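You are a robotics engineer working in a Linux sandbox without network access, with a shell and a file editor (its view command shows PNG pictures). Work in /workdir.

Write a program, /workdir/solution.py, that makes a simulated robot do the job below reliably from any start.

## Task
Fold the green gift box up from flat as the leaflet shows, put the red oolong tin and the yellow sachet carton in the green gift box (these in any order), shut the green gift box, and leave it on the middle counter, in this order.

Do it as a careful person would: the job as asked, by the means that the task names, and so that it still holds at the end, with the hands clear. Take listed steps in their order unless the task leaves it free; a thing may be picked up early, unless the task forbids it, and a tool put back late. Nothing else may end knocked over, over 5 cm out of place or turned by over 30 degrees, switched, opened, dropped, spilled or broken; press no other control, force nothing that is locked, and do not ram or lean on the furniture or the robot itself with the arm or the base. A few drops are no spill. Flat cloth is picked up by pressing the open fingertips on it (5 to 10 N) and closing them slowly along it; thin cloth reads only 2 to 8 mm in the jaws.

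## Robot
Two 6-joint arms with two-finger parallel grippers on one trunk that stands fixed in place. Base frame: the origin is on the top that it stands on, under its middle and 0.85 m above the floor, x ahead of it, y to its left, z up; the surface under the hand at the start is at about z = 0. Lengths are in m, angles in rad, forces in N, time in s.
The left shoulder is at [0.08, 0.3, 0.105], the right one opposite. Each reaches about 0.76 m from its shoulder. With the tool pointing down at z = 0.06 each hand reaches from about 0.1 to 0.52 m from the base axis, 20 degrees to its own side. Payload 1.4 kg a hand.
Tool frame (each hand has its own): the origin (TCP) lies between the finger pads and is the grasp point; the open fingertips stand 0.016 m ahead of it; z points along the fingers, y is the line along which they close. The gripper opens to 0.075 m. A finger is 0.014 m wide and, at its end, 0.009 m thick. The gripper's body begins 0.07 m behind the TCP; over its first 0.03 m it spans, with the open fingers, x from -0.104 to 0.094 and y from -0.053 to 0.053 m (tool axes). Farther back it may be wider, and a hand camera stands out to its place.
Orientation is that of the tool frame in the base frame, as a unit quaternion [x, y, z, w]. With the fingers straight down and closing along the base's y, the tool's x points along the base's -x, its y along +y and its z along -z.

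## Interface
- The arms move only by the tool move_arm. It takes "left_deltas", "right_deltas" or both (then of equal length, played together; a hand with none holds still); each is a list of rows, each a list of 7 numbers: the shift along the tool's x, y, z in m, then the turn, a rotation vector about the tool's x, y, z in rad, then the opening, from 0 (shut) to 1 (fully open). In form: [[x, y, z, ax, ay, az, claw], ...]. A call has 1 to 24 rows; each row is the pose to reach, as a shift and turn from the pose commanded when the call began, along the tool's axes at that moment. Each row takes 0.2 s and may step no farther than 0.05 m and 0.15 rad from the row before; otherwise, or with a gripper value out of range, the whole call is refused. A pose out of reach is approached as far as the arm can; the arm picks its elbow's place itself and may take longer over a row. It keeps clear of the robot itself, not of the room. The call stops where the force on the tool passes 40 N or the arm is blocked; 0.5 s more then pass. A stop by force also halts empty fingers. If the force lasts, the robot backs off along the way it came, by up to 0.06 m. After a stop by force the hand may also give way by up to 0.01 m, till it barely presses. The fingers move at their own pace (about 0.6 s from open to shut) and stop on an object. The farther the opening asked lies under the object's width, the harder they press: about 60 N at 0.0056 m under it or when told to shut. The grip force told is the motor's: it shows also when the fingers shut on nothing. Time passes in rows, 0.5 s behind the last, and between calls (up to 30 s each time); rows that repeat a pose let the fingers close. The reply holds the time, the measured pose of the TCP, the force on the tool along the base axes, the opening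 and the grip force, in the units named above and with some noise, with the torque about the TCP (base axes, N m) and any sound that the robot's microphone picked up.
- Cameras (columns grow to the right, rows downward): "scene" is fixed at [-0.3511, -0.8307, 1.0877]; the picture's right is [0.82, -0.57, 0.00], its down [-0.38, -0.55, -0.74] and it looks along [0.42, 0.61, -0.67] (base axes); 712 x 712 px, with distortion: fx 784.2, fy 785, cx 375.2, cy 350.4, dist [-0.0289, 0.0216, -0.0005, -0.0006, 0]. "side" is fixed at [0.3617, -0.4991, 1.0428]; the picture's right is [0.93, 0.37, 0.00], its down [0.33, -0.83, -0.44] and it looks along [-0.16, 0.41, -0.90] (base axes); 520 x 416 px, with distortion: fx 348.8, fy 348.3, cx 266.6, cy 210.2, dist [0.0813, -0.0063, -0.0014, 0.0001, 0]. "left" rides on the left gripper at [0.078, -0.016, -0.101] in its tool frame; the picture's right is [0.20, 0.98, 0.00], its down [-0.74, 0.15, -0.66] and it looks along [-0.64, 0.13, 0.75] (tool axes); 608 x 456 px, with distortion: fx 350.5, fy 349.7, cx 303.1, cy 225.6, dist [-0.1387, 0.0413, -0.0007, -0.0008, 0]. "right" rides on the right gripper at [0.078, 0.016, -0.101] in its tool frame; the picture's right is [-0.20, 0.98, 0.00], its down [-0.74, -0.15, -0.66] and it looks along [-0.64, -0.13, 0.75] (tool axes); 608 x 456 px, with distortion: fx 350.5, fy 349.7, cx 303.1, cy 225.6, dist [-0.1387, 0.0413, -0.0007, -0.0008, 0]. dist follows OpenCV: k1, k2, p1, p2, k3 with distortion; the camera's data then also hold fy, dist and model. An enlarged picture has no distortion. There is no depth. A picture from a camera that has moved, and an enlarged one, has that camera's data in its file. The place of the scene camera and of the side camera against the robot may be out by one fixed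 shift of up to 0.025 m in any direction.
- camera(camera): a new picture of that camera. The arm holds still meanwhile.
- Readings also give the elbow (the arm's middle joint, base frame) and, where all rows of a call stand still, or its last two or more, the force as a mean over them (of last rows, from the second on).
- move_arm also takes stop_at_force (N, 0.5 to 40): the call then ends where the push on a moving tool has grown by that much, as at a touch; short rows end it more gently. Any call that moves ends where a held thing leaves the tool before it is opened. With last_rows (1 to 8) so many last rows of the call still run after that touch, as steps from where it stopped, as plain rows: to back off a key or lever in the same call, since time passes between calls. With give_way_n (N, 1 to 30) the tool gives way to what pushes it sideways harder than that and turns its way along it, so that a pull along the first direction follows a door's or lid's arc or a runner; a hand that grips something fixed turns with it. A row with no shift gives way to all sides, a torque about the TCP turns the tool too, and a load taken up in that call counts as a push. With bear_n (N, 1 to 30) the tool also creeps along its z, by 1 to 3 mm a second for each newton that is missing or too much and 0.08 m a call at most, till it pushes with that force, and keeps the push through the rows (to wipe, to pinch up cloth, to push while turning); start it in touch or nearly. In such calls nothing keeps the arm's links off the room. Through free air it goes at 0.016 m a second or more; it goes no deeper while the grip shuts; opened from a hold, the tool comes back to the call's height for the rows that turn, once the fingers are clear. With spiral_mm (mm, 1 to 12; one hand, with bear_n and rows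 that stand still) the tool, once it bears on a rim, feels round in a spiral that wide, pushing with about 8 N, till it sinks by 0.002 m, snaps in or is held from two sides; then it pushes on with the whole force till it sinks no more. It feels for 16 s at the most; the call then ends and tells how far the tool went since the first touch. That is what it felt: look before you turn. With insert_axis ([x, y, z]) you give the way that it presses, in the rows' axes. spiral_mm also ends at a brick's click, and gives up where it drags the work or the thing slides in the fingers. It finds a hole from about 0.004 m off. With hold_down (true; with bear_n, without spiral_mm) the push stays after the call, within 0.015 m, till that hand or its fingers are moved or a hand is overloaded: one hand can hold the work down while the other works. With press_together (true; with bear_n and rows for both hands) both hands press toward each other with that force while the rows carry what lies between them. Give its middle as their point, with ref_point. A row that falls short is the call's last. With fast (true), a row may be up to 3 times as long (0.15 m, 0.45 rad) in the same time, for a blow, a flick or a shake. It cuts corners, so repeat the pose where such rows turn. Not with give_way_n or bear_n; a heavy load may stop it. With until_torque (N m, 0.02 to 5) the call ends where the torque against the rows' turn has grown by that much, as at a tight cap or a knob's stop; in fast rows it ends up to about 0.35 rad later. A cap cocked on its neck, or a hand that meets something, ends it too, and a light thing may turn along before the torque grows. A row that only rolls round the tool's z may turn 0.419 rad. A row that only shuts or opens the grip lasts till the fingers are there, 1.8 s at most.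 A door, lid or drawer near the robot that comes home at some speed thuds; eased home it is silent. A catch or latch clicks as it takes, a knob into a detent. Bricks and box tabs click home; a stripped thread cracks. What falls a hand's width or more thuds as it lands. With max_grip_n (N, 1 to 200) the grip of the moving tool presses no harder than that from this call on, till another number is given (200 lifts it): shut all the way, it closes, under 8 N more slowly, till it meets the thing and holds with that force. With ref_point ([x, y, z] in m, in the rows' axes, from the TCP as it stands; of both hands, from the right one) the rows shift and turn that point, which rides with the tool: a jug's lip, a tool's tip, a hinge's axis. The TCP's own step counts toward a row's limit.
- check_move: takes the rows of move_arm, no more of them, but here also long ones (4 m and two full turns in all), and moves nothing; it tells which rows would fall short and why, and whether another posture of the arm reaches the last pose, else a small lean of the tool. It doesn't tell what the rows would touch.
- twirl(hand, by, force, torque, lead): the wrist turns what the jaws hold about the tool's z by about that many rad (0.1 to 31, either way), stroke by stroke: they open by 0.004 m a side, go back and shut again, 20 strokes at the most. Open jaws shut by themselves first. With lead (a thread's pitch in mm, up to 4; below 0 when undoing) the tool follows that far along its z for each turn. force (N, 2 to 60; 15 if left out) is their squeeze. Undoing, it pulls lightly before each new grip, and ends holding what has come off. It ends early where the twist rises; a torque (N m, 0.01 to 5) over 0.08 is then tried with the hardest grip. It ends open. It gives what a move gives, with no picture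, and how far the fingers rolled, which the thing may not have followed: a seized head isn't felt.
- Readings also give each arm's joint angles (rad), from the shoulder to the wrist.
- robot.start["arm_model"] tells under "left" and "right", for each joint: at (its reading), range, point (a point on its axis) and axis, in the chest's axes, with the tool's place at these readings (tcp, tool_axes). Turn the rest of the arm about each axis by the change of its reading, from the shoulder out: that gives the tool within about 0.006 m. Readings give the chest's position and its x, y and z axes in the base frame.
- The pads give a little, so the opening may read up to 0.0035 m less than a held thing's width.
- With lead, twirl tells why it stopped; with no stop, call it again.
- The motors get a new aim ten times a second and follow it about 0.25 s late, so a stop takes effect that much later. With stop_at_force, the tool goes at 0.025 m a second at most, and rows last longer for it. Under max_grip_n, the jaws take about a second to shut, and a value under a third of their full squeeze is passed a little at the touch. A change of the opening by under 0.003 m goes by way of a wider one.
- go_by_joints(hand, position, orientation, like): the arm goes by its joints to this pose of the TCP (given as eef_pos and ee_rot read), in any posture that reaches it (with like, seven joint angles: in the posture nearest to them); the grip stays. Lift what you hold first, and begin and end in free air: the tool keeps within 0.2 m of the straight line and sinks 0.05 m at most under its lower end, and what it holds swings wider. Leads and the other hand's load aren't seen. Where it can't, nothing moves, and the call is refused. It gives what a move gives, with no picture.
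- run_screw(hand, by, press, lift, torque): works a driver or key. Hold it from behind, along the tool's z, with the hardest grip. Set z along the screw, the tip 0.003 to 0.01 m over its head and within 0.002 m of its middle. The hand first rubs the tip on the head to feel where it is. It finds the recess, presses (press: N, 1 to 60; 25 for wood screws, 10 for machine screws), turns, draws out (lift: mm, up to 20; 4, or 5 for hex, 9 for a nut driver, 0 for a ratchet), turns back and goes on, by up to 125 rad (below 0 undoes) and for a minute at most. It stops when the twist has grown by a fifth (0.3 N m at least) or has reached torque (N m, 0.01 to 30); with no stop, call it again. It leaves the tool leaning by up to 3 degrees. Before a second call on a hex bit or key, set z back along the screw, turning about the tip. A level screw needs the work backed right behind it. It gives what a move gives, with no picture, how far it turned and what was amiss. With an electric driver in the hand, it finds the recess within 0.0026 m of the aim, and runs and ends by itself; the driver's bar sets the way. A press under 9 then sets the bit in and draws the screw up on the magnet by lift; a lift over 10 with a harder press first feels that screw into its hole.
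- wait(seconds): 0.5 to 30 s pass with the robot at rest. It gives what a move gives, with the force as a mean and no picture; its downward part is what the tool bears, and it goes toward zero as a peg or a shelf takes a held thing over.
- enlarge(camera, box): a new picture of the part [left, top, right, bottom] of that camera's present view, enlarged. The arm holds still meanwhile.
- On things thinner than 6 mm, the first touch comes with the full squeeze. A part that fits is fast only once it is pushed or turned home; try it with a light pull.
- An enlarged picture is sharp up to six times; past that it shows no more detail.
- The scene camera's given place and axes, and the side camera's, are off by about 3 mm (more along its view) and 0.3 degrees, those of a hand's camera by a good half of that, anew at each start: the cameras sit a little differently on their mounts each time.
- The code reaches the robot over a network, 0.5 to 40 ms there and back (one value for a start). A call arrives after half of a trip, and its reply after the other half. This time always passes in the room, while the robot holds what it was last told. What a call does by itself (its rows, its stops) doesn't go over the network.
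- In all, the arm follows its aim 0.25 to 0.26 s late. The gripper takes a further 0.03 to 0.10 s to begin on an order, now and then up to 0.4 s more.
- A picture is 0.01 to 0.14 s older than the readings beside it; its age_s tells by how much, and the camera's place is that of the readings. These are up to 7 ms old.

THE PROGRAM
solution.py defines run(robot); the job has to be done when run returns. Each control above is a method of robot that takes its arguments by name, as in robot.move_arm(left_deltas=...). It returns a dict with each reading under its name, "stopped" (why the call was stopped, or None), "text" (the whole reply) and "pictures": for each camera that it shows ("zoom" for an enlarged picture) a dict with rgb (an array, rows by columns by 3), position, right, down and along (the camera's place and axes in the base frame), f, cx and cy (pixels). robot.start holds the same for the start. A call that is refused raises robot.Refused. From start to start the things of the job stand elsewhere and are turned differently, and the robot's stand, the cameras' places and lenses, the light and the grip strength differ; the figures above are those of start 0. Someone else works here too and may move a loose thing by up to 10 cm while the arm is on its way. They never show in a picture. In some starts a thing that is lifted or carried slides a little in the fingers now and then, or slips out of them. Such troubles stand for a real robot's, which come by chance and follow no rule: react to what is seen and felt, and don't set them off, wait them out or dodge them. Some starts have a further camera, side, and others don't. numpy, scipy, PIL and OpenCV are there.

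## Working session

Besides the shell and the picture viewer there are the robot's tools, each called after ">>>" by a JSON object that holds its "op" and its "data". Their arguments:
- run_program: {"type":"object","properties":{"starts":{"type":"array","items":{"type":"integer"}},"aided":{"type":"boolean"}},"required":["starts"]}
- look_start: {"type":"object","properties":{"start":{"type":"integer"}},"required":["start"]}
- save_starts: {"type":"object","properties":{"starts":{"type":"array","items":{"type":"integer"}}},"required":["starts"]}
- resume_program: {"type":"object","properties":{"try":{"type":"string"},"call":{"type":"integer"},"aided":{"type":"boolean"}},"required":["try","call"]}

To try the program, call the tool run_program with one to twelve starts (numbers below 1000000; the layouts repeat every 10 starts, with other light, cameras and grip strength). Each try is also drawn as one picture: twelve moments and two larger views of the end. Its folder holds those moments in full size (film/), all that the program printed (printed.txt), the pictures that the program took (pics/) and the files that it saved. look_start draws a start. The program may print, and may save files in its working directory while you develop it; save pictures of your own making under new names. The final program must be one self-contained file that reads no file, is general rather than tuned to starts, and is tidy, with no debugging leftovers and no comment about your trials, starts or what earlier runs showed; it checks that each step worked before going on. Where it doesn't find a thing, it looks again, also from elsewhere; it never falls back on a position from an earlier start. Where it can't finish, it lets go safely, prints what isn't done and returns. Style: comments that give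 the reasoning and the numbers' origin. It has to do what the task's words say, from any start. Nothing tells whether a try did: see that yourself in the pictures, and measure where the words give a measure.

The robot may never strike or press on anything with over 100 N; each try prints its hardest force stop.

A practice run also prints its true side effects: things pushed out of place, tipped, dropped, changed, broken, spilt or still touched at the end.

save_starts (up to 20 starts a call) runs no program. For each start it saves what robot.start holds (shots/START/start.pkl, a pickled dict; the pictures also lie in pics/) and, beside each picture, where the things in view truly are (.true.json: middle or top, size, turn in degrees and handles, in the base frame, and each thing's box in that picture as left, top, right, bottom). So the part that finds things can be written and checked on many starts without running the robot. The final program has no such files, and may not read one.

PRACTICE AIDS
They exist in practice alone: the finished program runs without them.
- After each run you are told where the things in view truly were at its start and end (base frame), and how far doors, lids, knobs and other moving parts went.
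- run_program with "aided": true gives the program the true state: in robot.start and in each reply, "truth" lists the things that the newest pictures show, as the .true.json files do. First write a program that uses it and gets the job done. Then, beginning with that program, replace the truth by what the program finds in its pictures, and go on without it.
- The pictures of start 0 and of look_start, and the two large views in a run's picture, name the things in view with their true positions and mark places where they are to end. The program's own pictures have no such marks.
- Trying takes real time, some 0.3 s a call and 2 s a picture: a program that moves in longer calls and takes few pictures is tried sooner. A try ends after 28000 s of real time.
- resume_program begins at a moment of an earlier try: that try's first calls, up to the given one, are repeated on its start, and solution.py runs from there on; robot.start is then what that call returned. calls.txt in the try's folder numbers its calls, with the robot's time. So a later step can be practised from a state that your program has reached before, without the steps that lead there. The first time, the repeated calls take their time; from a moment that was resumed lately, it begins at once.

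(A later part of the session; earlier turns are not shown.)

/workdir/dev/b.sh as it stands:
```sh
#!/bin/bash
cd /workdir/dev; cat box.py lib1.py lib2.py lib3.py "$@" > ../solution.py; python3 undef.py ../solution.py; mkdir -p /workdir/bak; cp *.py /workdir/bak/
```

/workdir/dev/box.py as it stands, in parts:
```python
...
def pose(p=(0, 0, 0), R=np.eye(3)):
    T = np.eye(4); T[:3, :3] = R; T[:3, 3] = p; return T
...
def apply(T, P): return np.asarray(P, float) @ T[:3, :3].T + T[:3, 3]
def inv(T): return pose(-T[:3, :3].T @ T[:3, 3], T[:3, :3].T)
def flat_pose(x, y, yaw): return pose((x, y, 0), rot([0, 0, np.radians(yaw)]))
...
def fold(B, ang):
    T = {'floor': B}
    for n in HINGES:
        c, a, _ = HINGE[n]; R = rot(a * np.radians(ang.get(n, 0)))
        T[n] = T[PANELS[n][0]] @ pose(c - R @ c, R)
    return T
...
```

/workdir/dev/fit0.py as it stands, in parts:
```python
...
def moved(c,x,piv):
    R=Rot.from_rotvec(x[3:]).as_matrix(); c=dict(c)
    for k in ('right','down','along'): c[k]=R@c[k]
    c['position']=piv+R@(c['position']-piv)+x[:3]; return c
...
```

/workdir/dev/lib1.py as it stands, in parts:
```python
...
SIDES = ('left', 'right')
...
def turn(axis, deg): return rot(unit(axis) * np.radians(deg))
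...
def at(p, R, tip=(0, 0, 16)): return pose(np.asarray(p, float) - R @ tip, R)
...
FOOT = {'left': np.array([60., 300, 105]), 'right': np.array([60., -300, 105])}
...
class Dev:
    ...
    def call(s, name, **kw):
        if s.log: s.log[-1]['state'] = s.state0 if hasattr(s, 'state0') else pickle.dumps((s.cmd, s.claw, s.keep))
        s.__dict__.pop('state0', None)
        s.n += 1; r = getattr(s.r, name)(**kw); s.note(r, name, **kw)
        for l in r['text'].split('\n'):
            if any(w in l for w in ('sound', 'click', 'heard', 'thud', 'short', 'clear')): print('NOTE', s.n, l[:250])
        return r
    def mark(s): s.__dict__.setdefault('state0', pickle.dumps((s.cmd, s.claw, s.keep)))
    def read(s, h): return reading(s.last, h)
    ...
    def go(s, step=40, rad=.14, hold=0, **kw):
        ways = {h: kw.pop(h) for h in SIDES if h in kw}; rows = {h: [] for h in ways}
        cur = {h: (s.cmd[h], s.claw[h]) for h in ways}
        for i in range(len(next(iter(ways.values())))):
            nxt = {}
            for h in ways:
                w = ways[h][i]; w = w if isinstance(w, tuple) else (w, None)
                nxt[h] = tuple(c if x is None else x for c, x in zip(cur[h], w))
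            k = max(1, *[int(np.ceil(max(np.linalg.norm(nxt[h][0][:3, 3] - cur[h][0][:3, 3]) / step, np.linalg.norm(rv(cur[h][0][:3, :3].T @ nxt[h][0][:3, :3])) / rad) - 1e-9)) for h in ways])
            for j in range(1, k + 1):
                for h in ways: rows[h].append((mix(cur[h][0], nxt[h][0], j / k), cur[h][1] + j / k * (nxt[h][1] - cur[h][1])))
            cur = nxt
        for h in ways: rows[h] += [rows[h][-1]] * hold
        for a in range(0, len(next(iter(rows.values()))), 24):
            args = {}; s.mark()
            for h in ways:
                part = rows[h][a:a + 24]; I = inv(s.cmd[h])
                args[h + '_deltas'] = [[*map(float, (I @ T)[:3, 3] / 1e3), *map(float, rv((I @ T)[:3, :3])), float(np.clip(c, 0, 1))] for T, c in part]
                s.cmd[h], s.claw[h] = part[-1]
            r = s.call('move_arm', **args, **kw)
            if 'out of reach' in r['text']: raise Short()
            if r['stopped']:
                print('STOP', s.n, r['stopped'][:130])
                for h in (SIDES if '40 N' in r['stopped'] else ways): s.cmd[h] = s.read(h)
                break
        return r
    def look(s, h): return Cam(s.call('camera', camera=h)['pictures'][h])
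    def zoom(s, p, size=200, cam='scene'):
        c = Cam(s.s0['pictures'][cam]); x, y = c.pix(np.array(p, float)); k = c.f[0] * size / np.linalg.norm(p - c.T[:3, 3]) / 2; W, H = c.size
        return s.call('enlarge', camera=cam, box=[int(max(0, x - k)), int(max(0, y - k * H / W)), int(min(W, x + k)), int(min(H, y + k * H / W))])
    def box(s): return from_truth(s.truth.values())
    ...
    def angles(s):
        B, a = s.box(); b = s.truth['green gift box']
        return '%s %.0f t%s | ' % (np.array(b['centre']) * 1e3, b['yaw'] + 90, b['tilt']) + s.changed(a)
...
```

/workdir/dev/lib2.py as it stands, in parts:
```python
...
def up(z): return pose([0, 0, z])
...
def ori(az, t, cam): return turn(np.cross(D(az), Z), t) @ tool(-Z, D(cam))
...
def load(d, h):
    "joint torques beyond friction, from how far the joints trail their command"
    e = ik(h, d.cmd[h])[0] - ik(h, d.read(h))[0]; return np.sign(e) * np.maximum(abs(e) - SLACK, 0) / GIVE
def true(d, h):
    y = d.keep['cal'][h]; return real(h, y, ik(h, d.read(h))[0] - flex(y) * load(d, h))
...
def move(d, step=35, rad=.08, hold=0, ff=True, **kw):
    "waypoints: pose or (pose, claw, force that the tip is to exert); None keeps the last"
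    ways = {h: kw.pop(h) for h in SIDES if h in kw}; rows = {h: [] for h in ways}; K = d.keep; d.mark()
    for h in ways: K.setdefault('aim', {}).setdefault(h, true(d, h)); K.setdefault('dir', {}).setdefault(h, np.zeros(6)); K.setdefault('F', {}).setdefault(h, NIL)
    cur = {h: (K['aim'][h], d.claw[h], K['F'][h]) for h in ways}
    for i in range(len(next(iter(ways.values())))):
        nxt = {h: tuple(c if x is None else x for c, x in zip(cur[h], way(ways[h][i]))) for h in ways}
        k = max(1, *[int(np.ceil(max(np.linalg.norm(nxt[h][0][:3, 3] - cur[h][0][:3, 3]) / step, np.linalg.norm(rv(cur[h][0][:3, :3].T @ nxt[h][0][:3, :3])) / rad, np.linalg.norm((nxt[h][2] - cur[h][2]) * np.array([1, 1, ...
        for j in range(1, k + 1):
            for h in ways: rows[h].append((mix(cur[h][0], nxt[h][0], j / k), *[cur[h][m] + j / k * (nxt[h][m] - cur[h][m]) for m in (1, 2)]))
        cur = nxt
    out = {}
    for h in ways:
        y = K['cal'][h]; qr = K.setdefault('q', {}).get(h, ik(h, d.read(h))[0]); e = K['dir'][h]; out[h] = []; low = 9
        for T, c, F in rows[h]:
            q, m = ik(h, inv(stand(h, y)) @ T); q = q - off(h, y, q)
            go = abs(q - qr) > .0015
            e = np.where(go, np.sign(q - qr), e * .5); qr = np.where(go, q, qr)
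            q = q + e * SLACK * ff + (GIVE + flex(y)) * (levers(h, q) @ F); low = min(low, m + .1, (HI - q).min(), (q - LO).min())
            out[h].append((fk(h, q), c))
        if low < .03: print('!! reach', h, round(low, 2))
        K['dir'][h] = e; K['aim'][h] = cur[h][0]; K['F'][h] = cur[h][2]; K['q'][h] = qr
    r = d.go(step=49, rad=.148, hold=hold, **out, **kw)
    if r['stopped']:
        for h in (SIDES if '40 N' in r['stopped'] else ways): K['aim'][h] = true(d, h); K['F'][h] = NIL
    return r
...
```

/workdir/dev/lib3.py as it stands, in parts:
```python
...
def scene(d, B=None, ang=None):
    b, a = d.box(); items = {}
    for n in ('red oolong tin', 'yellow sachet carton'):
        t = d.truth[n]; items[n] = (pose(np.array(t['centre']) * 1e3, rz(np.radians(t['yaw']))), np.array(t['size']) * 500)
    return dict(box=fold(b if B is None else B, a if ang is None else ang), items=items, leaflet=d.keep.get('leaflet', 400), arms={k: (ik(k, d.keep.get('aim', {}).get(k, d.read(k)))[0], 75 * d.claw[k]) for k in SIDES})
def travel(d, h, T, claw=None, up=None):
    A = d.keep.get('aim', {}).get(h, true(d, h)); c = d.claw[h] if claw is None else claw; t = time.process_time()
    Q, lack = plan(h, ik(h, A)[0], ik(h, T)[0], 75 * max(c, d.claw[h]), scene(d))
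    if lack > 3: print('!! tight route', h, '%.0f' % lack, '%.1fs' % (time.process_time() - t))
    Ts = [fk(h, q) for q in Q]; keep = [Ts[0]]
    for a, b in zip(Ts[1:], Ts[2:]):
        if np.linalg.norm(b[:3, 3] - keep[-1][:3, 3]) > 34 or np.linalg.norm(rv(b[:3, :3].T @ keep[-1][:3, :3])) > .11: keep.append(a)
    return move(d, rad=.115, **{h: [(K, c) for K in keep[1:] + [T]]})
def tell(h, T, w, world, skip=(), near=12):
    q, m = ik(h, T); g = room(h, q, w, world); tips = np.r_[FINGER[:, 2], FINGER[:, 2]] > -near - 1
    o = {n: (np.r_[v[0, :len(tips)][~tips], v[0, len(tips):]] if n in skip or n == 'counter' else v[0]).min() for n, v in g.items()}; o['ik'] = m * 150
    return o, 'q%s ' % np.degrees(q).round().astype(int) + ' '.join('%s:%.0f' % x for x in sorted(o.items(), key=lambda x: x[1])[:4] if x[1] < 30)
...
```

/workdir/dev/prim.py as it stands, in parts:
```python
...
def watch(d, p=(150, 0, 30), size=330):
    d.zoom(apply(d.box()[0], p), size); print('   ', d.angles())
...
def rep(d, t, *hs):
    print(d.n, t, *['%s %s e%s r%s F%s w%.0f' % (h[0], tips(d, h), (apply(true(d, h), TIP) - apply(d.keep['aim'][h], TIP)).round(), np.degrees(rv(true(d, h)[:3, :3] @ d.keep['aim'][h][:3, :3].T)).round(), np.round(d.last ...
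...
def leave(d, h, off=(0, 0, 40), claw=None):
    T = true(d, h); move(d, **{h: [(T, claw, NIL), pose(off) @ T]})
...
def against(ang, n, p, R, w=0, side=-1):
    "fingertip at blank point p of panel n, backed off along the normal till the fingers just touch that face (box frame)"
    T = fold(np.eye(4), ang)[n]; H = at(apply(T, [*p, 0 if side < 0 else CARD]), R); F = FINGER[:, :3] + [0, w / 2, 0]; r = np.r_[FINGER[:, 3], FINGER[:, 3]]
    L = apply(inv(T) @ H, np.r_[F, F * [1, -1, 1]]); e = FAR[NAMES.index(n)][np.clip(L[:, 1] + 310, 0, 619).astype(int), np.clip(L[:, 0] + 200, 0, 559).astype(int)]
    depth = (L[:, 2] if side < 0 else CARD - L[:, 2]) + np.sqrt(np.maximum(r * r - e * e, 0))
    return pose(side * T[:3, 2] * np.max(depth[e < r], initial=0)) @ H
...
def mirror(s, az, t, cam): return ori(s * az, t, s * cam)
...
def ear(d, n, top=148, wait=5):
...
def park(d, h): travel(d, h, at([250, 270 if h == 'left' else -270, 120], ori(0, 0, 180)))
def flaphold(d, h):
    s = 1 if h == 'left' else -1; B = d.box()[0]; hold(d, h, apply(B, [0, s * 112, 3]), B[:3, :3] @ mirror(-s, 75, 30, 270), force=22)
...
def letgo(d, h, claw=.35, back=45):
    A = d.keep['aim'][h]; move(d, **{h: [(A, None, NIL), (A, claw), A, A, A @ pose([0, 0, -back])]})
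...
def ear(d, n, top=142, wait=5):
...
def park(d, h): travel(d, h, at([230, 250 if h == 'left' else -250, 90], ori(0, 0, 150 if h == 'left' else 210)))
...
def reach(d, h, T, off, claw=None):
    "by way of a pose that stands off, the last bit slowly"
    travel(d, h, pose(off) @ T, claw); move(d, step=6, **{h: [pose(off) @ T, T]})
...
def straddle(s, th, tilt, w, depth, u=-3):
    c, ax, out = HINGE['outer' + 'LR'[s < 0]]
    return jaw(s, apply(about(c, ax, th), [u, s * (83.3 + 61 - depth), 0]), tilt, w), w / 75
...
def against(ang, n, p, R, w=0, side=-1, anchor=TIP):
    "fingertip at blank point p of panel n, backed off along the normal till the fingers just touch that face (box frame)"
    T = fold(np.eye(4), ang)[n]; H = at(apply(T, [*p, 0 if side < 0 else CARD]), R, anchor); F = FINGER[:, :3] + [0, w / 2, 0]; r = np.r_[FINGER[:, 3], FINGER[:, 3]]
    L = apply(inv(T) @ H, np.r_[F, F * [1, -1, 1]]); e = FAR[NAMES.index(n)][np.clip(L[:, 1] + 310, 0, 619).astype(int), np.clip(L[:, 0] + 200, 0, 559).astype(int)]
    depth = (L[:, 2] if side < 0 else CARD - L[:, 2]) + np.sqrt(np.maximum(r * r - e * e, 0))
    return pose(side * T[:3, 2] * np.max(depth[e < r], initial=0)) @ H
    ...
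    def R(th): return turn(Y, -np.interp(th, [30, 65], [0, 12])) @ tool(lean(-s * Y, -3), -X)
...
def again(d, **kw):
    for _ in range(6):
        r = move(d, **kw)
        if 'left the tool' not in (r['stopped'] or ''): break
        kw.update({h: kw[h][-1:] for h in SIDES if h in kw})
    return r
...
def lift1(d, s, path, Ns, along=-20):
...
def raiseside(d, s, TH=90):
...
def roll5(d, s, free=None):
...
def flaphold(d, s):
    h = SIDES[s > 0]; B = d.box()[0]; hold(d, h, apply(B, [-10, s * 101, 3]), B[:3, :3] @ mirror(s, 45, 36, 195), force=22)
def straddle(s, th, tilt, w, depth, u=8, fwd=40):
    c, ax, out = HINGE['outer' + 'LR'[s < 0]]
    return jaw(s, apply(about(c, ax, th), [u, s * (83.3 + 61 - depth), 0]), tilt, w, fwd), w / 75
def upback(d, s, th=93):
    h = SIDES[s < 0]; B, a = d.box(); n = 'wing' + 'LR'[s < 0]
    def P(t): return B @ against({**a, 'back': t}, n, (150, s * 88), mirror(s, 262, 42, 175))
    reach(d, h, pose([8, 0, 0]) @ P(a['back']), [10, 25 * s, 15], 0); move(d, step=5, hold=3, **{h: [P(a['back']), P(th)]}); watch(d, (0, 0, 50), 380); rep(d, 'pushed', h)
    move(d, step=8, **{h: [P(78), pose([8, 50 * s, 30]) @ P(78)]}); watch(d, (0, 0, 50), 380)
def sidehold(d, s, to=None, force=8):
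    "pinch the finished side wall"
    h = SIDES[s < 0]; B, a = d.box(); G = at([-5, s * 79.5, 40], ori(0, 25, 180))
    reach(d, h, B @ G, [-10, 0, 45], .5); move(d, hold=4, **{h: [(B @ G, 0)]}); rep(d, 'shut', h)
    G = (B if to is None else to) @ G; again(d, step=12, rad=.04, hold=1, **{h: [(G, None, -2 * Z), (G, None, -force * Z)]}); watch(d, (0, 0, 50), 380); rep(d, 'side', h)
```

```bash
cd /workdir/dev; cat >> prim.py <<'E'
def side2(d, s):
    o = SIDES[s > 0]
    sidehold(d, -s, flat_pose(242, -35 * s, 0), 2); letgo(d, o, .6, 60); flaphold(d, s)
    lift1(d, s, [(0, t) for t in (12, 24, 36, 50)], [7, 5, 5, 4]); leave(d, o, (-8, -8 * s, 15))
    sidehold(d, -s); k = 'LR'[s < 0]; ear(d, 'bear' + k); ear(d, 'fear' + k); raiseside(d, s); print('BEFORE ROLL', {n: round(v) for n, v in d.box()[1].items()}); roll5(d, s)
def put(d, h, name, level, t=20):
    s = 1 if h == 'left' else -1; I = d.truth[name]; p = np.array(I['centre']) * 1e3; home = np.degrees(np.arctan2(*(FOOT[h] - p)[1::-1]))
    cam = min((I['yaw'], I['yaw'] + 180), key=lambda c: abs((c - home + 180) % 360 - 180))
    G = at([*p[:2], 4], ori(cam + 180, t, cam)); reach(d, h, G, [0, 0, 40], 1); move(d, hold=5, max_grip_n=20, **{h: [(G, 0)]}); rep(d, 'grip', h)
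    move(d, hold=3, **{h: [up(80) @ G]}); rep(d, 'up', h)
    B = d.box()[0]; G = B @ at([-4, 5 * s, 3 + 17 * level + 6], turn(Y, -6) @ mirror(s, 270, t, 90))
    U = pose([-12, 0, 75]) @ G; print(tell(h, G, 55, scene(d), (), 25)[1], '|', tell(h, U, 55, scene(d), (), 25)[1])
    travel(d, h, U); move(d, step=8, hold=1, **{h: [U, G]}); rep(d, 'in', h); move(d, hold=4, max_grip_n=200, **{h: [(G, .88)]}); move(d, step=12, **{h: [U]}); d.look(h)
    print(np.round(apply(inv(d.box()[0]), np.array(d.truth[name]['centre']) * 1e3)), d.truth[name]['yaw'], d.angles())
def wing(d, s, wmin=9):
    h = SIDES[s < 0]; n = 'wing' + 'LR'[s < 0]; B, a = d.box(); R = mirror(s, 270, 68, 90); sg = np.sign(R[0, 1])
    def P(th, r=30, F=1.5):
        A = {**a, n: th}; T = fold(np.eye(4), A); u = apply(T[n], [150, s * (72.3 + r), 0])[0]; back = apply(T['lid'], [150, 0, 0])[0]
        w = np.clip(back + 7 - u, 0, 60) if th > 10 else 0
        return B @ against(A, n, (150, s * (72.3 + r)), R, w, anchor=[0, -sg * (w / 2 + 4), 16]), w / 75, F * B[:3, :3] @ T[n][:3, 2]
    T, c, _ = P(a[n]); print(tell(h, T, 0, scene(d), (n,), 25)[1], '|', tell(h, P(125)[0], 40, scene(d, None, {**a, n: 125}), (n,), 25)[1])
    reach(d, h, pose([6, 0, 0]) @ T, [5, 45 * s, 15], 0)
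    for ths in ((a[n], 15, 30, 45), (60, 75, 90), (105, 120, 135)):
        move(d, step=7, **{h: [P(t) for t in ths]}); d.zoom(apply(B, [30, 60 * s, 100]), 260); rep(d, n, h)
    mid = apply(fold(np.eye(4), d.box()[1])['lid'], [150, s * 46, 3])
    for w in (22, wmin):
        again(d, step=5, hold=3, **{h: [(B @ at(mid - [w / 2 - 3, 0, 0], R), w / 75, NIL)]}); d.zoom(apply(B, [30, 60 * s, 100]), 260); rep(d, 'squeeze', h)
    d.call('wait', seconds=4); G = B @ at(mid - [18, 0, 0], R)
    again(d, hold=2, **{h: [(G, .7)]}); move(d, step=8, **{h: [G @ pose([0, 0, -70])]}); d.call('wait', seconds=1); watch(d, (0, 0, 80), 380)
E
cat > e36.py <<'E'
FROM = ('067_start9', 218)
def job(d):
    upback(d, 1); roll5(d, 1); a = d.box()[1]
    if a['outerL'] < 85: return
    letgo(d, 'right'); park(d, 'right'); side2(d, -1); a = d.box()[1]
    if a['outerR'] < 85: return
    put(d, 'right', 'yellow sachet carton', 0); park(d, 'right')
E
./b.sh prim.py e36.py
```

```text
built
```

>>> {"op": "resume_program", "data": {"try": "067_start9", "call": 218, "aided": true}}

```text
start 9: the program ran to its end; ended at 650 s after 103 calls; force stops 3, the hardest at 65 N; side effects: gift box right front ear is still touched; gift box right back ear is still touched; gift box left side is still touched; gift box left inner is still touched; picture: runs/070_start9/film.png
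truly, at the start (base frame, m): green gift box middle [0.133, 0.069, 0.002], turned -102.0 degrees; red oolong tin middle [0.289, 0.321, 0.009], turned 114.0 degrees; green gift box inside top [0.137, 0.068, 0.003], turned -102.0 degrees; yellow sachet carton middle [0.372, -0.156, 0.009], turned 23.0 degrees; middle counter top [0.23, 0.02, 0.0], turned -90.0 degrees; gift box leaflet middle [0.504, 0.117, 0.133], turned -90.0 degrees; green gift box left lid wing middle [0.311, 0.128, 0.002], turned to 0.0 degrees (shut 90.0, open 0.0); green gift box left back ear middle [0.233, 0.153, 0.002], turned to 0.0 degrees (shut 90.0, open 0.0); green gift box left inner wall middle [0.17, 0.246, 0.002], turned to -0.0 degrees (shut 90.0, open 0.0); green gift box left wall top middle [0.163, 0.213, 0.002], turned to -0.0 degrees (shut 90.0, open 0.0); green gift box left outer wall middle [0.156, 0.18, 0.002], turned to -0.0 degrees (shut 90.0, open 0.0); green gift box right lid wing middle [0.273, -0.057, 0.002], turned to 0.0 degrees (shut 90.0, open 0.0); green gift box tuck flap middle [0.367, 0.02, 0.002], turned to -0.0 degrees (shut 90.0, open 0.0); green gift box lid middle [0.292, 0.035, 0.002], turned to -0.0 degrees (shut 90.0, open 0.0); green gift box back wall middle [0.213, 0.052, 0.002], turned to -0.0 degrees (shut 90.0, open 0.0); green gift box right back ear middle [0.191, -0.048, 0.002], turned to 0.0 degrees (shut 90.0, open 0.0)
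truly, at the end (base frame, m): green gift box middle [0.254, 0.039, 0.002], turned -88.0 degrees; red oolong tin middle [0.299, 0.338, 0.009], turned 126.0 degrees; green gift box inside top [0.258, 0.039, 0.003], turned -88.0 degrees; yellow sachet carton middle [0.372, -0.156, 0.009], turned 23.0 degrees; middle counter top [0.23, 0.02, 0.0], turned -90.0 degrees; green gift box left wall top middle [0.252, 0.118, 0.064], turned to 77.1 degrees (shut 90.0, open 0.0); green gift box left inner wall middle [0.252, 0.115, 0.035], turned to 103.2 degrees (shut 90.0, open 0.0); green gift box left outer wall middle [0.252, 0.122, 0.033], turned to 90.3 degrees (shut 90.0, open 0.0); green gift box left front ear middle [0.223, 0.118, 0.031], turned to 89.8 degrees (shut 90.0, open 0.0); green gift box right front ear middle [0.228, -0.042, 0.03], turned to 89.3 degrees (shut 90.0, open 0.0); green gift box right back ear middle [0.29, -0.042, 0.033], turned to 85.6 degrees (shut 90.0, open 0.0); green gift box left back ear middle [0.285, 0.12, 0.034], turned to 89.9 degrees (shut 90.0, open 0.0); green gift box right outer wall middle [0.258, -0.075, 0.002], turned to 0.3 degrees (shut 90.0, open 0.0); green gift box front wall middle [0.203, 0.037, 0.032], turned to 91.1 degrees (shut 90.0, open 0.0); green gift box right wall top middle [0.259, -0.109, 0.002], turned to -0.9 degrees (shut 90.0, open 0.0); green gift box right lid wing middle [0.32, -0.054, 0.112], turned to 8.6 degrees (shut 90.0, open 0.0)
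truly, parts that move: green gift box left lid wing turns from 90 (shut) to 0 (open) degrees: 0 at the start, -1.2 to 0 on the way, -0.2 at the end; green gift box left back ear turns from 90 (shut) to 0 (open) degrees: 0 at the start, 0 to 90.1 on the way, 89.9 at the end; green gift box left inner wall turns from 90 (shut) to 0 (open) degrees: -0 at the start, -0 to 105.8 on the way, 103.2 at the end; green gift box left wall top turns from 90 (shut) to 0 (open) degrees: -0 at the start, -0 to 99.5 on the way, 77.1 at the end; green gift box left outer wall turns from 90 (shut) to 0 (open) degrees: -0 at the start, -0 to 90.4 on the way, 90.3 at the end; green gift box right lid wing turns from 90 (shut) to 0 (open) degrees: 0 at the start, -8.4 to 54.1 on the way, 8.6 at the end; green gift box tuck flap turns from 90 (shut) to 0 (open) degrees: -0 at the start, -0 to 41.1 on the way, 41.1 at the end; green gift box lid turns from 90 (shut) to 0 (open) degrees: -0 at the start, -1.9 to 0.1 on the way, -0.2 at the end
 6. -1. -0.] w0 [245.  32.   3.] -3 t1 | bearR=68 outerL=90
286 bearR135 r [ 25.5 -51.2  32.8] e[15. 14. 19.] r[ 2. -4. -1.] F[-5. -8.  2.] w0 [252.  39.   2.] 1 t1 | bearR=152 wingR=-8
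    [252.  39.   2.] 1 t1 | bearR=89 wingR=-6
293 fearR60 r [ -7.5 -88.8  31.2] e[14. 17. 18.] r[ 4. -3.  0.] F[-3. -3. -1.] w0 [253.  37.   2.] 1 t0 | fearR=94 front=91 innerL=101
295 fearR135 r [ -7.2 -38.2  32.3] e[ 9. 18. 19.] r[ 3. -3.  1.] F[-3. -5.  0.] w0 [252.  37.   2.] 1 t0 | bearR=122 fearR=141
    [252.  37.   2.] 1 t0 | bearR=82 fearR=83
301 pre r [ -14.7 -169.9   13.9] e[10.  6. 11.] r[ 0. -2. -2.] F[ 6. -5. -3.] w74 [252.  41.   2.] 2 t1 | 
303 p2 r [ -12.3 -125.    81. ] e[ 8. 15. 14.] r[ 4. -3.  1.] F[3. 2. 1.] w18 [251.  38.   2.] 1 t0 | topL=78 wingR=54
305 pinch r [  22.2 -135.1   62. ] e[30. 12. 23.] r[ 3. -8. -2.] F[-1. -7. 11.] w0 [252.  39.   2.] 1 t0 | wingR=17
307 up r [ -0.1 -66.8 122.8] e[ 7. 23. 23.] r[ 6. -3.  1.] F[2. 1. 3.] w0 [252.  38.   2.] 1 t0 | back=82 lid=0 wingR=22
311 rest r [  -3.1 -121.9  150.3] e[ 4.  6. 16.] r[ 4. -3.  0.] F[-0.  0. -2.] w52 [251.  38.   2.] 1 t0 | 
    [251.  38.   2.] 1 t0 | 
BEFORE ROLL {'front': 91, 'back': 82, 'lid': 0, 'tuck': 41, 'fearL': 90, 'bearL': 90, 'wingL': 0, 'outerL': 90, 'topL': 78, 'innerL': 102, 'fearR': 83, 'bearR': 82, 'wingR': 22, 'outerR': 0, 'topR': 1, 'innerR': 0}
STOP 313 stopped in row 7 (right hand): the force on the tool passed its limit at 50 N (the readings are from after the stop); the commande
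STOP 314 stopped in row 6 (right hand): the force on the tool passed its limit at 54 N (the readings are from after the stop); the commande
314 under r [  37.4 -155.7   13.8] e[0. 0. 0.] r[0. 0. 0.] F[-4. -9. 19.] w44 [252.  38.   2.] 1 t0 | innerL=102
STOP 315 stopped in row 4 (right hand): the force on the tool passed its limit at 65 N (the readings are from after the stop); the commande
316 over r [  35.4 -157.    12.7] e[0. 0. 0.] r[0. 0. 0.] F[ -4. -10.  18.] w44 [252.  38.   2.] 1 t0 | 
318 over r [ -4.  -80.1  32.2] e[ -7.  -9. -17.] r[-5.  4.  1.] F[-1. -4. -2.] w41 [254.  39.   2.] 2 t0 | bearR=85 wingR=9
320 roll g0 r [  1.7 -67.6  38. ] e[-2.  1. -9.] r[-2.  2.  1.] F[-1. -0.  0.] w36 [254.  39.   2.] 2 t0 | fearR=90
NOTE 321 right hand out of reach, approached as far as the arm can: row 2 (row 2: the arm would meet the other arm; short by 0.003 m and 0.07 rad)
FAILED Short() [('run', 467), ('job', 851), ('side2', 822), ('roll5', 799), ('again', 668), ('move', 294), ('go', 223)]
```

```bash
cd /workdir; sed -n 12,52p runs/070_start9/printed.txt | cut -c1-200
```

```text
NOTE 240 heard: click
241 roll g9 l [ 6.4 83.  27. ] e[ 1. -3.  3.] r[-1. -0.  0.] F[-6. -6.  9.] w10 [247. -34.   2.] 0 t0 | innerL=100 topL=80
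243 roll g60 l [ 4.8 82.9 26.8] e[ 1. -6.  2.] r[-2. -0.  0.] F[-1. -9.  8.] w9 [247. -34.   2.] -1 t0 | 
244 loose l [-0.7 86.5 22.6] e[-4.  1. -2.] r[ 1.  1. -0.] F[ 0.  4. -0.] w23 [247. -33.   2.] -1 t0 | 
245 open l [-0.  87.7 22.4] e[-3.  2. -2.] r[1. 1. 0.] F[ 0. -4.  0.] w60 [247. -33.   2.] -1 t0 | 
248 away l [ 2.1 92.7 84.1] e[-1.  7. -0.] r[1. 0. 0.] F[-0. -1. -2.] w60 [247. -33.   2.] -1 t0 | lid=-2
    [247. -33.   2.] -1 t0 | 
254 shut l [-4.6 81.4 38.2] e[ 1. -0. -2.] r[-0. -0. -0.] F[0. 1. 0.] w8 [250. -36.   3.] 0 t1 | back=88
    [241.  32.   3.] 0 t1 | tuck=40
256 side l [-5.  82.  38.6] e[-1. -0. -1.] r[-0.  0.  1.] F[ 1. -5.  1.] w8 [241.  32.   3.] 0 t1 | 
260 touch left -2.0 F8
261 hold l [ -12.1 -101.1    3.9] e[-1. -1. -3.] r[-1.  0. -0.] F[ 2. -3. 18.] w0 [248.  33.   2.] -2 t0 | 
263 seen r [ 1.7 -0.   2.6] [-2.8  3.  -1.1] 0.47 123
264 touch right 5.0 F4
265 pre r [   0.7 -178.1   14.5] e[24. 39. 11.] r[ 9. -4. -0.] F[-0.  0. -1.] w0 [248.  33.   2.] -2 t0 | 
268 (0, 12) r [  -2.8 -174.6   30.2] e[20. 41. 13.] r[10. -4. -0.] F[ 1. -1. -4.] w0 [248.  33.   2.] -2 t0 | 
269 (0, 24) r [  -8.1 -175.9   41.4] e[15. 36. 12.] r[ 9. -3. -0.] F[ 1. -1. -3.] w0 [248.  33.   2.] -2 t0 | 
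270 (0, 36) r [  -8.2 -170.7   53.5] e[15. 35. 12.] r[ 9. -3. -0.] F[ 1. -2. -3.] w0 [248.  33.   2.] -2 t0 | 
271 (0, 50) r [ -11.5 -163.4   66.3] e[11. 32. 13.] r[ 8. -3.  0.] F[-2. -2. -2.] w0 [248.  33.   2.] -2 t0 | 
274 rest r [ -10.7 -214.3   65.6] e[10. 11. 10.] r[ 3. -2.  0.] F[ 0.  2. -2.] w0 [247.  33.   2.] -2 t0 | 
278 shut l [-6.4 81.1 39.2] e[ 0. -1. -1.] r[-0.  0. -0.] F[ 0. -0.  0.] w8 [247.  30.   3.] -3 t1 | 
    [246.  31.   3.] -2 t1 | 
280 side l [-5.7 80.7 38.6] e[-2. -1. -1.] r[-0.  0. -0.] F[1. 2. 4.] w8 [246.  31.   3.] -2 t1 | 
284 bearR60 r [ 38.5 -94.1  25.8] e[14. 14. 12.] r[ 2. -3. -0.] F[ 6. -1. -0.] w0 [245.  32.   3.] -3 t1 | bearR=68 outerL=90
286 bearR135 r [ 25.5 -51.2  32.8] e[15. 14. 19.] r[ 2. -4. -1.] F[-5. -8.  2.] w0 [252.  39.   2.] 1 t1 | bearR=152 wingR=-8
    [252.  39.   2.] 1 t1 | bearR=89 wingR=-6
293 fearR60 r [ -7.5 -88.8  31.2] e[14. 17. 18.] r[ 4. -3.  0.] F[-3. -3. -1.] w0 [253.  37.   2.] 1 t0 | fearR=94 front=91 innerL=101
295 fearR135 r [ -7.2 -38.2  32.3] e[ 9. 18. 19.] r[ 3. -3.  1.] F[-3. -5.  0.] w0 [252.  37.   2.] 1 t0 | bearR=122 fearR=141
    [252.  37.   2.] 1 t0 | bearR=82 fearR=83
301 pre r [ -14.7 -169.9   13.9] e[10.  6. 11.] r[ 0. -2. -2.] F[ 6. -5. -3.] w74 [252.  41.   2.] 2 t1 | 
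303 p2 r [ -12.3 -125.    81. ] e[ 8. 15. 14.] r[ 4. -3.  1.] F[3. 2. 1.] w18 [251.  38.   2.] 1 t0 | topL=78 wingR=54
305 pinch r [  22.2 -135.1   62. ] e[30. 12. 23.] r[ 3. -8. -2.] F[-1. -7. 11.] w0 [252.  39.   2.] 1 t0 | wingR=17
307 up r [ -0.1 -66.8 122.8] e[ 7. 23. 23.] r[ 6. -3.  1.] F[2. 1. 3.] w0 [252.  38.   2.] 1 t0 | back=82 lid=0 wingR=22
311 rest r [  -3.1 -121.9  150.3] e[ 4.  6. 16.] r[ 4. -3.  0.] F[-0.  0. -2.] w52 [251.  38.   2.] 1 t0 | 
    [251.  38.   2.] 1 t0 | 
BEFORE ROLL {'front': 91, 'back': 82, 'lid': 0, 'tuck': 41, 'fearL': 90, 'bearL': 90, 'wingL': 0, 'outerL': 90, 'topL': 78, 'innerL': 102, 'fearR': 83, 'bearR': 82, 'wingR': 22, 'outerR': 0, 'topR': 1
STOP 313 stopped in row 7 (right hand): the force on the tool passed its limit at 50 N (the readings are from after the stop); the commande
STOP 314 stopped in row 6 (right hand): the force on the tool passed its limit at 54 N (the readings are from after the stop); the commande
314 under r [  37.4 -155.7   13.8] e[0. 0. 0.] r[0. 0. 0.] F[-4. -9. 19.] w44 [252.  38.   2.] 1 t0 | innerL=102
STOP 315 stopped in row 4 (right hand): the force on the tool passed its limit at 65 N (the readings are from after the stop); the commande
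316 over r [  35.4 -157.    12.7] e[0. 0. 0.] r[0. 0. 0.] F[ -4. -10.  18.] w44 [252.  38.   2.] 1 t0 | 
```

```bash
cd /workdir; python3 -c "
import pickle,numpy as np
L=pickle.load(open('runs/070_start9/log.pkl','rb'))
for x in L:
  if 229<=x['n']<=253 and x['what']!='camera' and 'right_eef_pos' in x: print(x['n'],x['what'],np.round(np.array(x['right_eef_pos'])*1e3,1),np.round(x['right_wrist_force']),x['right_gripper_width'],(x['stopped'] or '')[:140])
print([x for x in L if x['stopped']][-4]['text'])
"
```

```text
229 move_arm [ 198.1 -102.4   48.9] [0. 2. 9.] 0.0022 
231 move_arm [ 198.1 -102.5   48.9] [0. 2. 9.] 0.0022 
233 move_arm [ 198.3 -102.8   48.7] [0. 3. 8.] 0.0022 
235 move_arm [ 198.5 -103.3   48.3] [1. 2. 9.] 0.0022 
237 move_arm [ 199.3 -102.9   49. ] [-2. -1.  1.] 0.0022 stopped in row 4 (left hand): the held thing left the tool; the commanded pose is now the measured one
238 move_arm [ 199.4 -102.8   49.1] [-1. -1.  1.] 0.0022 
240 move_arm [ 199.5 -102.7   49.1] [-1. -0.  1.] 0.0022 
242 move_arm [ 199.5 -102.6   49.2] [-1.  0.  3.] 0.0022 
244 move_arm [ 199.5 -102.5   49.2] [-1.  0.  1.] 0.0022 
245 move_arm [ 199.6 -102.5   49.2] [-1.  0.  1.] 0.0022 
246 move_arm [ 199.6 -102.5   49.2] [-1. -0.  1.] 0.0022 
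247 wait [ 199.6 -102.5   49.2] [-1.  0.  1.] 0.0022 
250 move_arm [ 210.4 -113.8   96.3] [-1.  2. -3.] 0.0265 
251 move_arm [ 239.7 -245.5  113.2] [-3. -1. -3.] 0.0265 
252 move_arm [ 238.7 -246.5  113.6] [-4. -0. -2.] 0.0265 
253 move_arm [ 238.8 -246.4  113.7] [-4. -1. -1.] 0.0265 
time_s: 486.0
left_eef_pos: [0.2446, 0.0333, 0.0543]
left_ee_rot: [-0.017, 0.926, -0.024, 0.376]
left_wrist_force: [-0.1, -3.4, 0.6]
left_mean force: [-5.05, -0.84, 10.78]
left_wrist_torque: [0.09, -0.02, -0.04]
left_gripper_width: 0.0139
left_finger_force: 0.0
left_joint angles: [1.203, -0.007, 0.0, 2.208, 0.569, 2.264, 1.103]
left_elbow: [0.0661, 0.2829, 0.3691]
right_eef_pos: [0.1993, -0.1029, 0.049]
right_ee_rot: [0.676, -0.673, -0.212, -0.211]
right_wrist_force: [-1.6, -0.8, 0.9]
right_mean force: [1.22, 2.14, 8.96]
right_wrist_torque: [-0.09, -0.06, -0.01]
right_gripper_width: 0.0022
right_finger_force: 60.3
right_joint angles: [0.782, -0.379, 0.0, 2.484, 0.581, 1.15, -0.696]
right_elbow: [0.005, -0.3545, 0.3494]
left joints allow a turn about the tool's z of: [0.524, -0.873]
chest position: [0.0001, -0.0001, 0.1049]
chest axes: [[1.0, 0.0, 0.0], [0.0, 1.0, 0.0], [0.0, 0.0, 1.0]]
stopped in row 4 (left hand): the held thing left the tool; the commanded pose is now the measured one
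```

```bash
cd /workdir/dev; python3 - <<'E'
s=open('lib1.py').read()
s=s.replace("for h in (SIDES if '40 N' in r['stopped'] else ways): s.cmd[h] = s.read(h)","for h in SIDES: s.cmd[h] = s.read(h)")
open('lib1.py','w').write(s)
s=open('lib2.py').read()
s=s.replace("    ways = {h: kw.pop(h) for h in SIDES if h in kw}; rows = {h: [] for h in ways}; K = d.keep; d.mark()\n",
"    ways = {h: kw.pop(h) for h in SIDES if h in kw}; K = d.keep; d.mark(); moved = list(ways)\n    for h in K.pop('stale', []): ways.setdefault(h, [None] * len(ways[moved[0]]))\n    rows = {h: [] for h in ways}\n")
s=s.replace("        for h in (SIDES if '40 N' in r['stopped'] else ways): K['aim'][h] = true(d, h); K['F'][h] = NIL",
"        for h in moved: K['aim'][h] = true(d, h); K['F'][h] = NIL\n        K['stale'] = [h for h in SIDES if h not in moved]")
open('lib2.py','w').write(s)
E
cat > e36.py <<'E'
FROM = ('067_start9', 218)
def job(d):
    upback(d, 1); roll5(d, 1); a = d.box()[1]
    if a['outerL'] < 85: return
    letgo(d, 'right'); park(d, 'right'); side2(d, -1); a = d.box()[1]
    if a['outerR'] < 85: return
    put(d, 'right', 'yellow sachet carton', 0); park(d, 'right')
    letgo(d, 'left', .6, 60); put(d, 'left', 'red oolong tin', 1)
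    print(d.r.check_move(left_deltas=[[0, 0, -.01, 0, 0, 0, 1]])['text'])
E
./b.sh prim.py e36.py
```

```text
built
```

>>> {"op": "resume_program", "data": {"try": "067_start9", "call": 218, "aided": true}}

```text
start 9: the program ran to its end; ended at 500 s after 33 calls; force stops 0; side effects: gift box front is still touched; picture: runs/071_start9/film.png
truly, at the start (base frame, m): green gift box middle [0.133, 0.069, 0.002], turned -102.0 degrees; red oolong tin middle [0.289, 0.321, 0.009], turned 114.0 degrees; green gift box inside top [0.137, 0.068, 0.003], turned -102.0 degrees; yellow sachet carton middle [0.372, -0.156, 0.009], turned 23.0 degrees; middle counter top [0.23, 0.02, 0.0], turned -90.0 degrees; gift box leaflet middle [0.504, 0.117, 0.133], turned -90.0 degrees; green gift box left lid wing middle [0.311, 0.128, 0.002], turned to 0.0 degrees (shut 90.0, open 0.0); green gift box left back ear middle [0.233, 0.153, 0.002], turned to 0.0 degrees (shut 90.0, open 0.0); green gift box left inner wall middle [0.17, 0.246, 0.002], turned to -0.0 degrees (shut 90.0, open 0.0); green gift box left wall top middle [0.163, 0.213, 0.002], turned to -0.0 degrees (shut 90.0, open 0.0); green gift box left outer wall middle [0.156, 0.18, 0.002], turned to -0.0 degrees (shut 90.0, open 0.0); green gift box right lid wing middle [0.273, -0.057, 0.002], turned to 0.0 degrees (shut 90.0, open 0.0); green gift box tuck flap middle [0.367, 0.02, 0.002], turned to -0.0 degrees (shut 90.0, open 0.0); green gift box lid middle [0.292, 0.035, 0.002], turned to -0.0 degrees (shut 90.0, open 0.0); green gift box back wall middle [0.213, 0.052, 0.002], turned to -0.0 degrees (shut 90.0, open 0.0); green gift box right back ear middle [0.191,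 -0.048, 0.002], turned to 0.0 degrees (shut 90.0, open 0.0)
truly, at the end (base frame, m): green gift box middle [0.247, -0.032, 0.002], turned -90.0 degrees; red oolong tin middle [0.299, 0.338, 0.009], turned 126.0 degrees; green gift box inside top [0.251, -0.032, 0.003], turned -90.0 degrees; yellow sachet carton middle [0.372, -0.156, 0.009], turned 23.0 degrees; middle counter top [0.23, 0.02, 0.0], turned -90.0 degrees; green gift box left inner wall middle [0.247, 0.058, 0.062], turned to 61.5 degrees (shut 90.0, open 0.0); green gift box right front ear middle [0.19, -0.134, 0.03], turned to -10.6 degrees (shut 90.0, open 0.0); green gift box left wall top middle [0.247, 0.088, 0.053], turned to 55.2 degrees (shut 90.0, open 0.0); green gift box front wall middle [0.195, -0.032, 0.032], turned to 88.6 degrees (shut 90.0, open 0.0); green gift box left lid wing middle [0.31, 0.062, 0.112], turned to -0.2 degrees (shut 90.0, open 0.0); green gift box left front ear middle [0.218, 0.049, 0.031], turned to 85.2 degrees (shut 90.0, open 0.0); green gift box left outer wall middle [0.247, 0.07, 0.026], turned to 51.4 degrees (shut 90.0, open 0.0); green gift box left back ear middle [0.279, 0.048, 0.033], turned to 87.0 degrees (shut 90.0, open 0.0); green gift box right outer wall middle [0.247, -0.146, 0.002], turned to 0.1 degrees (shut 90.0, open 0.0); green gift box right wall top middle [0.247, -0.18, 0.002], turned to 0.8 degrees (shut 90.0, open 0.0); green gift box lid middle [0.31, -0.033, 0.112], turned to -0.4 degrees (shut 90.0, open 0.0)
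truly, parts that move: green gift box left lid wing turns from 90 (shut) to 0 (open) degrees: 0 at the start, -1.2 to 0 on the way, -0.2 at the end; green gift box left back ear turns from 90 (shut) to 0 (open) degrees: 0 at the start, 0 to 90 on the way, 87 at the end; green gift box left inner wall turns from 90 (shut) to 0 (open) degrees: -0 at the start, -0 to 112.4 on the way, 61.5 at the end; green gift box left wall top turns from 90 (shut) to 0 (open) degrees: -0 at the start, -0 to 99.6 on the way, 55.2 at the end; green gift box left outer wall turns from 90 (shut) to 0 (open) degrees: -0 at the start, -0 to 90.4 on the way, 51.4 at the end; green gift box right lid wing turns from 90 (shut) to 0 (open) degrees: 0 at the start, -5.3 to 0 on the way, -5.3 at the end; green gift box tuck flap turns from 90 (shut) to 0 (open) degrees: -0 at the start, -0 to -0 on the way, -0 at the end; green gift box lid turns from 90 (shut) to 0 (open) degrees: -0 at the start, -0.4 to -0 on the way, -0.4 at the end
    [244. -28.   6.] 0 t3 | back=76 bearL=88 bearR=-13 fearL=85 fearR=-11 front=89 outerL=46 outerR=3 topL=20 tuck=44 wingR=-5
222 pushed l [58.7 87.3 97.9] e[ 2.  0. -2.] r[-0. -1. -0.] F[ 6. -0.  1.] w0 [244. -28.   6.] 0 t3 | 
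    [244. -28.   6.] 0 t3 | back=89
226 under l [ -4.1 169.8  58.5] e[ 1. -1. -0.] r[ 0. -0. -0.] F[1. 2. 3.] w45 [244. -28.   6.] 0 t3 | 
228 over l [-0.6 77.7 65.6] e[-3. -2. -2.] r[-0.  1. -1.] F[-1.  4.  1.] w45 [246. -30.   5.] -1 t3 | bearL=90 fearL=90 innerL=8 outerL=90 topL=68
230 over l [ 1.6 73.  50.9] e[-4.  0.  1.] r[ 0.  1. -1.] F[ 2. -1.  6.] w40 [245. -30.   5.] -1 t3 | innerL=15 topL=100
232 roll g1 l [ 3.5 72.2 49.2] e[-1.  2.  3.] r[ 1. -0. -0.] F[1. 1. 1.] w36 [246. -30.   5.] -1 t2 | innerL=30
234 roll g1 l [ 6.3 71.4 38.9] e[ 1. -2.  4.] r[-0. -1.  0.] F[ 2. -1.  4.] w30 [245. -31.   4.] -1 t2 | innerL=47
236 roll g5 l [ 6.7 74.1 32.9] e[ 2. -3.  4.] r[-0. -1.  0.] F[-1.  5.  4.] w22 [246. -31.   3.] -1 t1 | innerL=60 outerR=2
STOP 237 stopped in row 4 (left hand): the held thing left the tool; the commanded pose is now the measured one
STOP 238 stopped in row 4 (left hand): the held thing left the tool; the commanded pose is now the measured one
240 roll g2 l [ 5.6 79.9 28.7] e[ 1. -3.  2.] r[-0. -1. -0.] F[ 0. -2.  4.] w14 [247. -33.   2.] 0 t0 | innerL=100 topL=73
STOP 241 stopped in row 3 (left hand): the held thing left the tool; the commanded pose is now the measured one
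243 roll g27 l [ 7.9 82.8 26.4] e[ 3. -2.  2.] r[-1. -1.  0.] F[-2. -6.  3.] w8 [247. -33.   2.] 0 t0 | innerL=111 outerR=0 topL=69
245 roll g32 l [ 8.4 82.8 26.4] e[ 3. -6.  2.] r[-1. -1.  0.] F[-3. -4.  2.] w8 [247. -33.   2.] 0 t0 | innerL=112 topL=68
246 loose l [ 2.6 81.6 23.5] e[-2. -3. -1.] r[-0.  0. -0.] F[ 1.  4. -0.] w23 [247. -32.   1.] 0 t0 | innerL=96 topL=75
247 open l [ 3.4 84.3 23.6] e[-2.  0. -1.] r[0. 0. 0.] F[-0.  2. -2.] w60 [247. -32.   2.] 0 t0 | innerL=85 outerL=88 topL=69
250 away l [ 6.8 91.1 82.6] e[ 2.  7. -2.] r[1. 0. 0.] F[ 0.  0. -3.] w60 [247. -32.   2.] 0 t0 | bearL=87 fearL=85 innerL=62 outerL=51 topL=55
    [247. -32.   2.] 0 t0 |
```

```bash
cd /workdir/dev; cat > e37.py <<'E'
FROM = ('071_start9', 236)
def job(d):
    s = 1; h = 'left'; B = d.box()[0]
    def W(depth, w, fwd=40, u=8): return B @ straddle(s, 90, 0, w, depth, u, fwd)[0]
    d.look(h); rep(d, 'start', h)
    move(d, step=6, left=[(W(26, 20, 24, -16), None, NIL)]); d.look(h); rep(d, 'lean', h)
    move(d, step=3, hold=1, left=[(W(28, 12, 24, -16), 16 / 75, NIL)]); d.look(h); rep(d, '16', h)
    for g in (8, 12):
        d.claw[h] = 0; d.call('move_arm', left_deltas=[[0] * 7] * 6, max_grip_n=g); d.look(h); rep(d, 'grip g%.0f %s' % (d.last['left_finger_force'], d.last['stopped']), h)
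        for z, F in ((32, 10), (36, 18), (40, 24)):
            move(d, step=2, hold=1, left=[(W(z, 9.5, 24, -16), None, -F * Z)]); d.look(h); rep(d, 'slide g%.0f' % d.last['left_finger_force'], h)
            print('     ', {k: v for k, v in d.box()[1].items() if k in ('outerL', 'topL', 'innerL')})
        move(d, step=6, hold=2, left=[(W(36, 9.5, 24, -16), None, NIL), (W(36, 12, 24, -16), .3)]); d.call('wait', seconds=1); d.look(h); rep(d, 'loose', h)
        move(d, step=6, hold=2, left=[W(28, 14, 24, -16)]); d.look(h); rep(d, 'up', h)
    print(d.r.check_move(left_deltas=[[0, 0, -.01, 0, 0, 0, 1]])['text'])
E
./b.sh prim.py e37.py
```

```text
built
```

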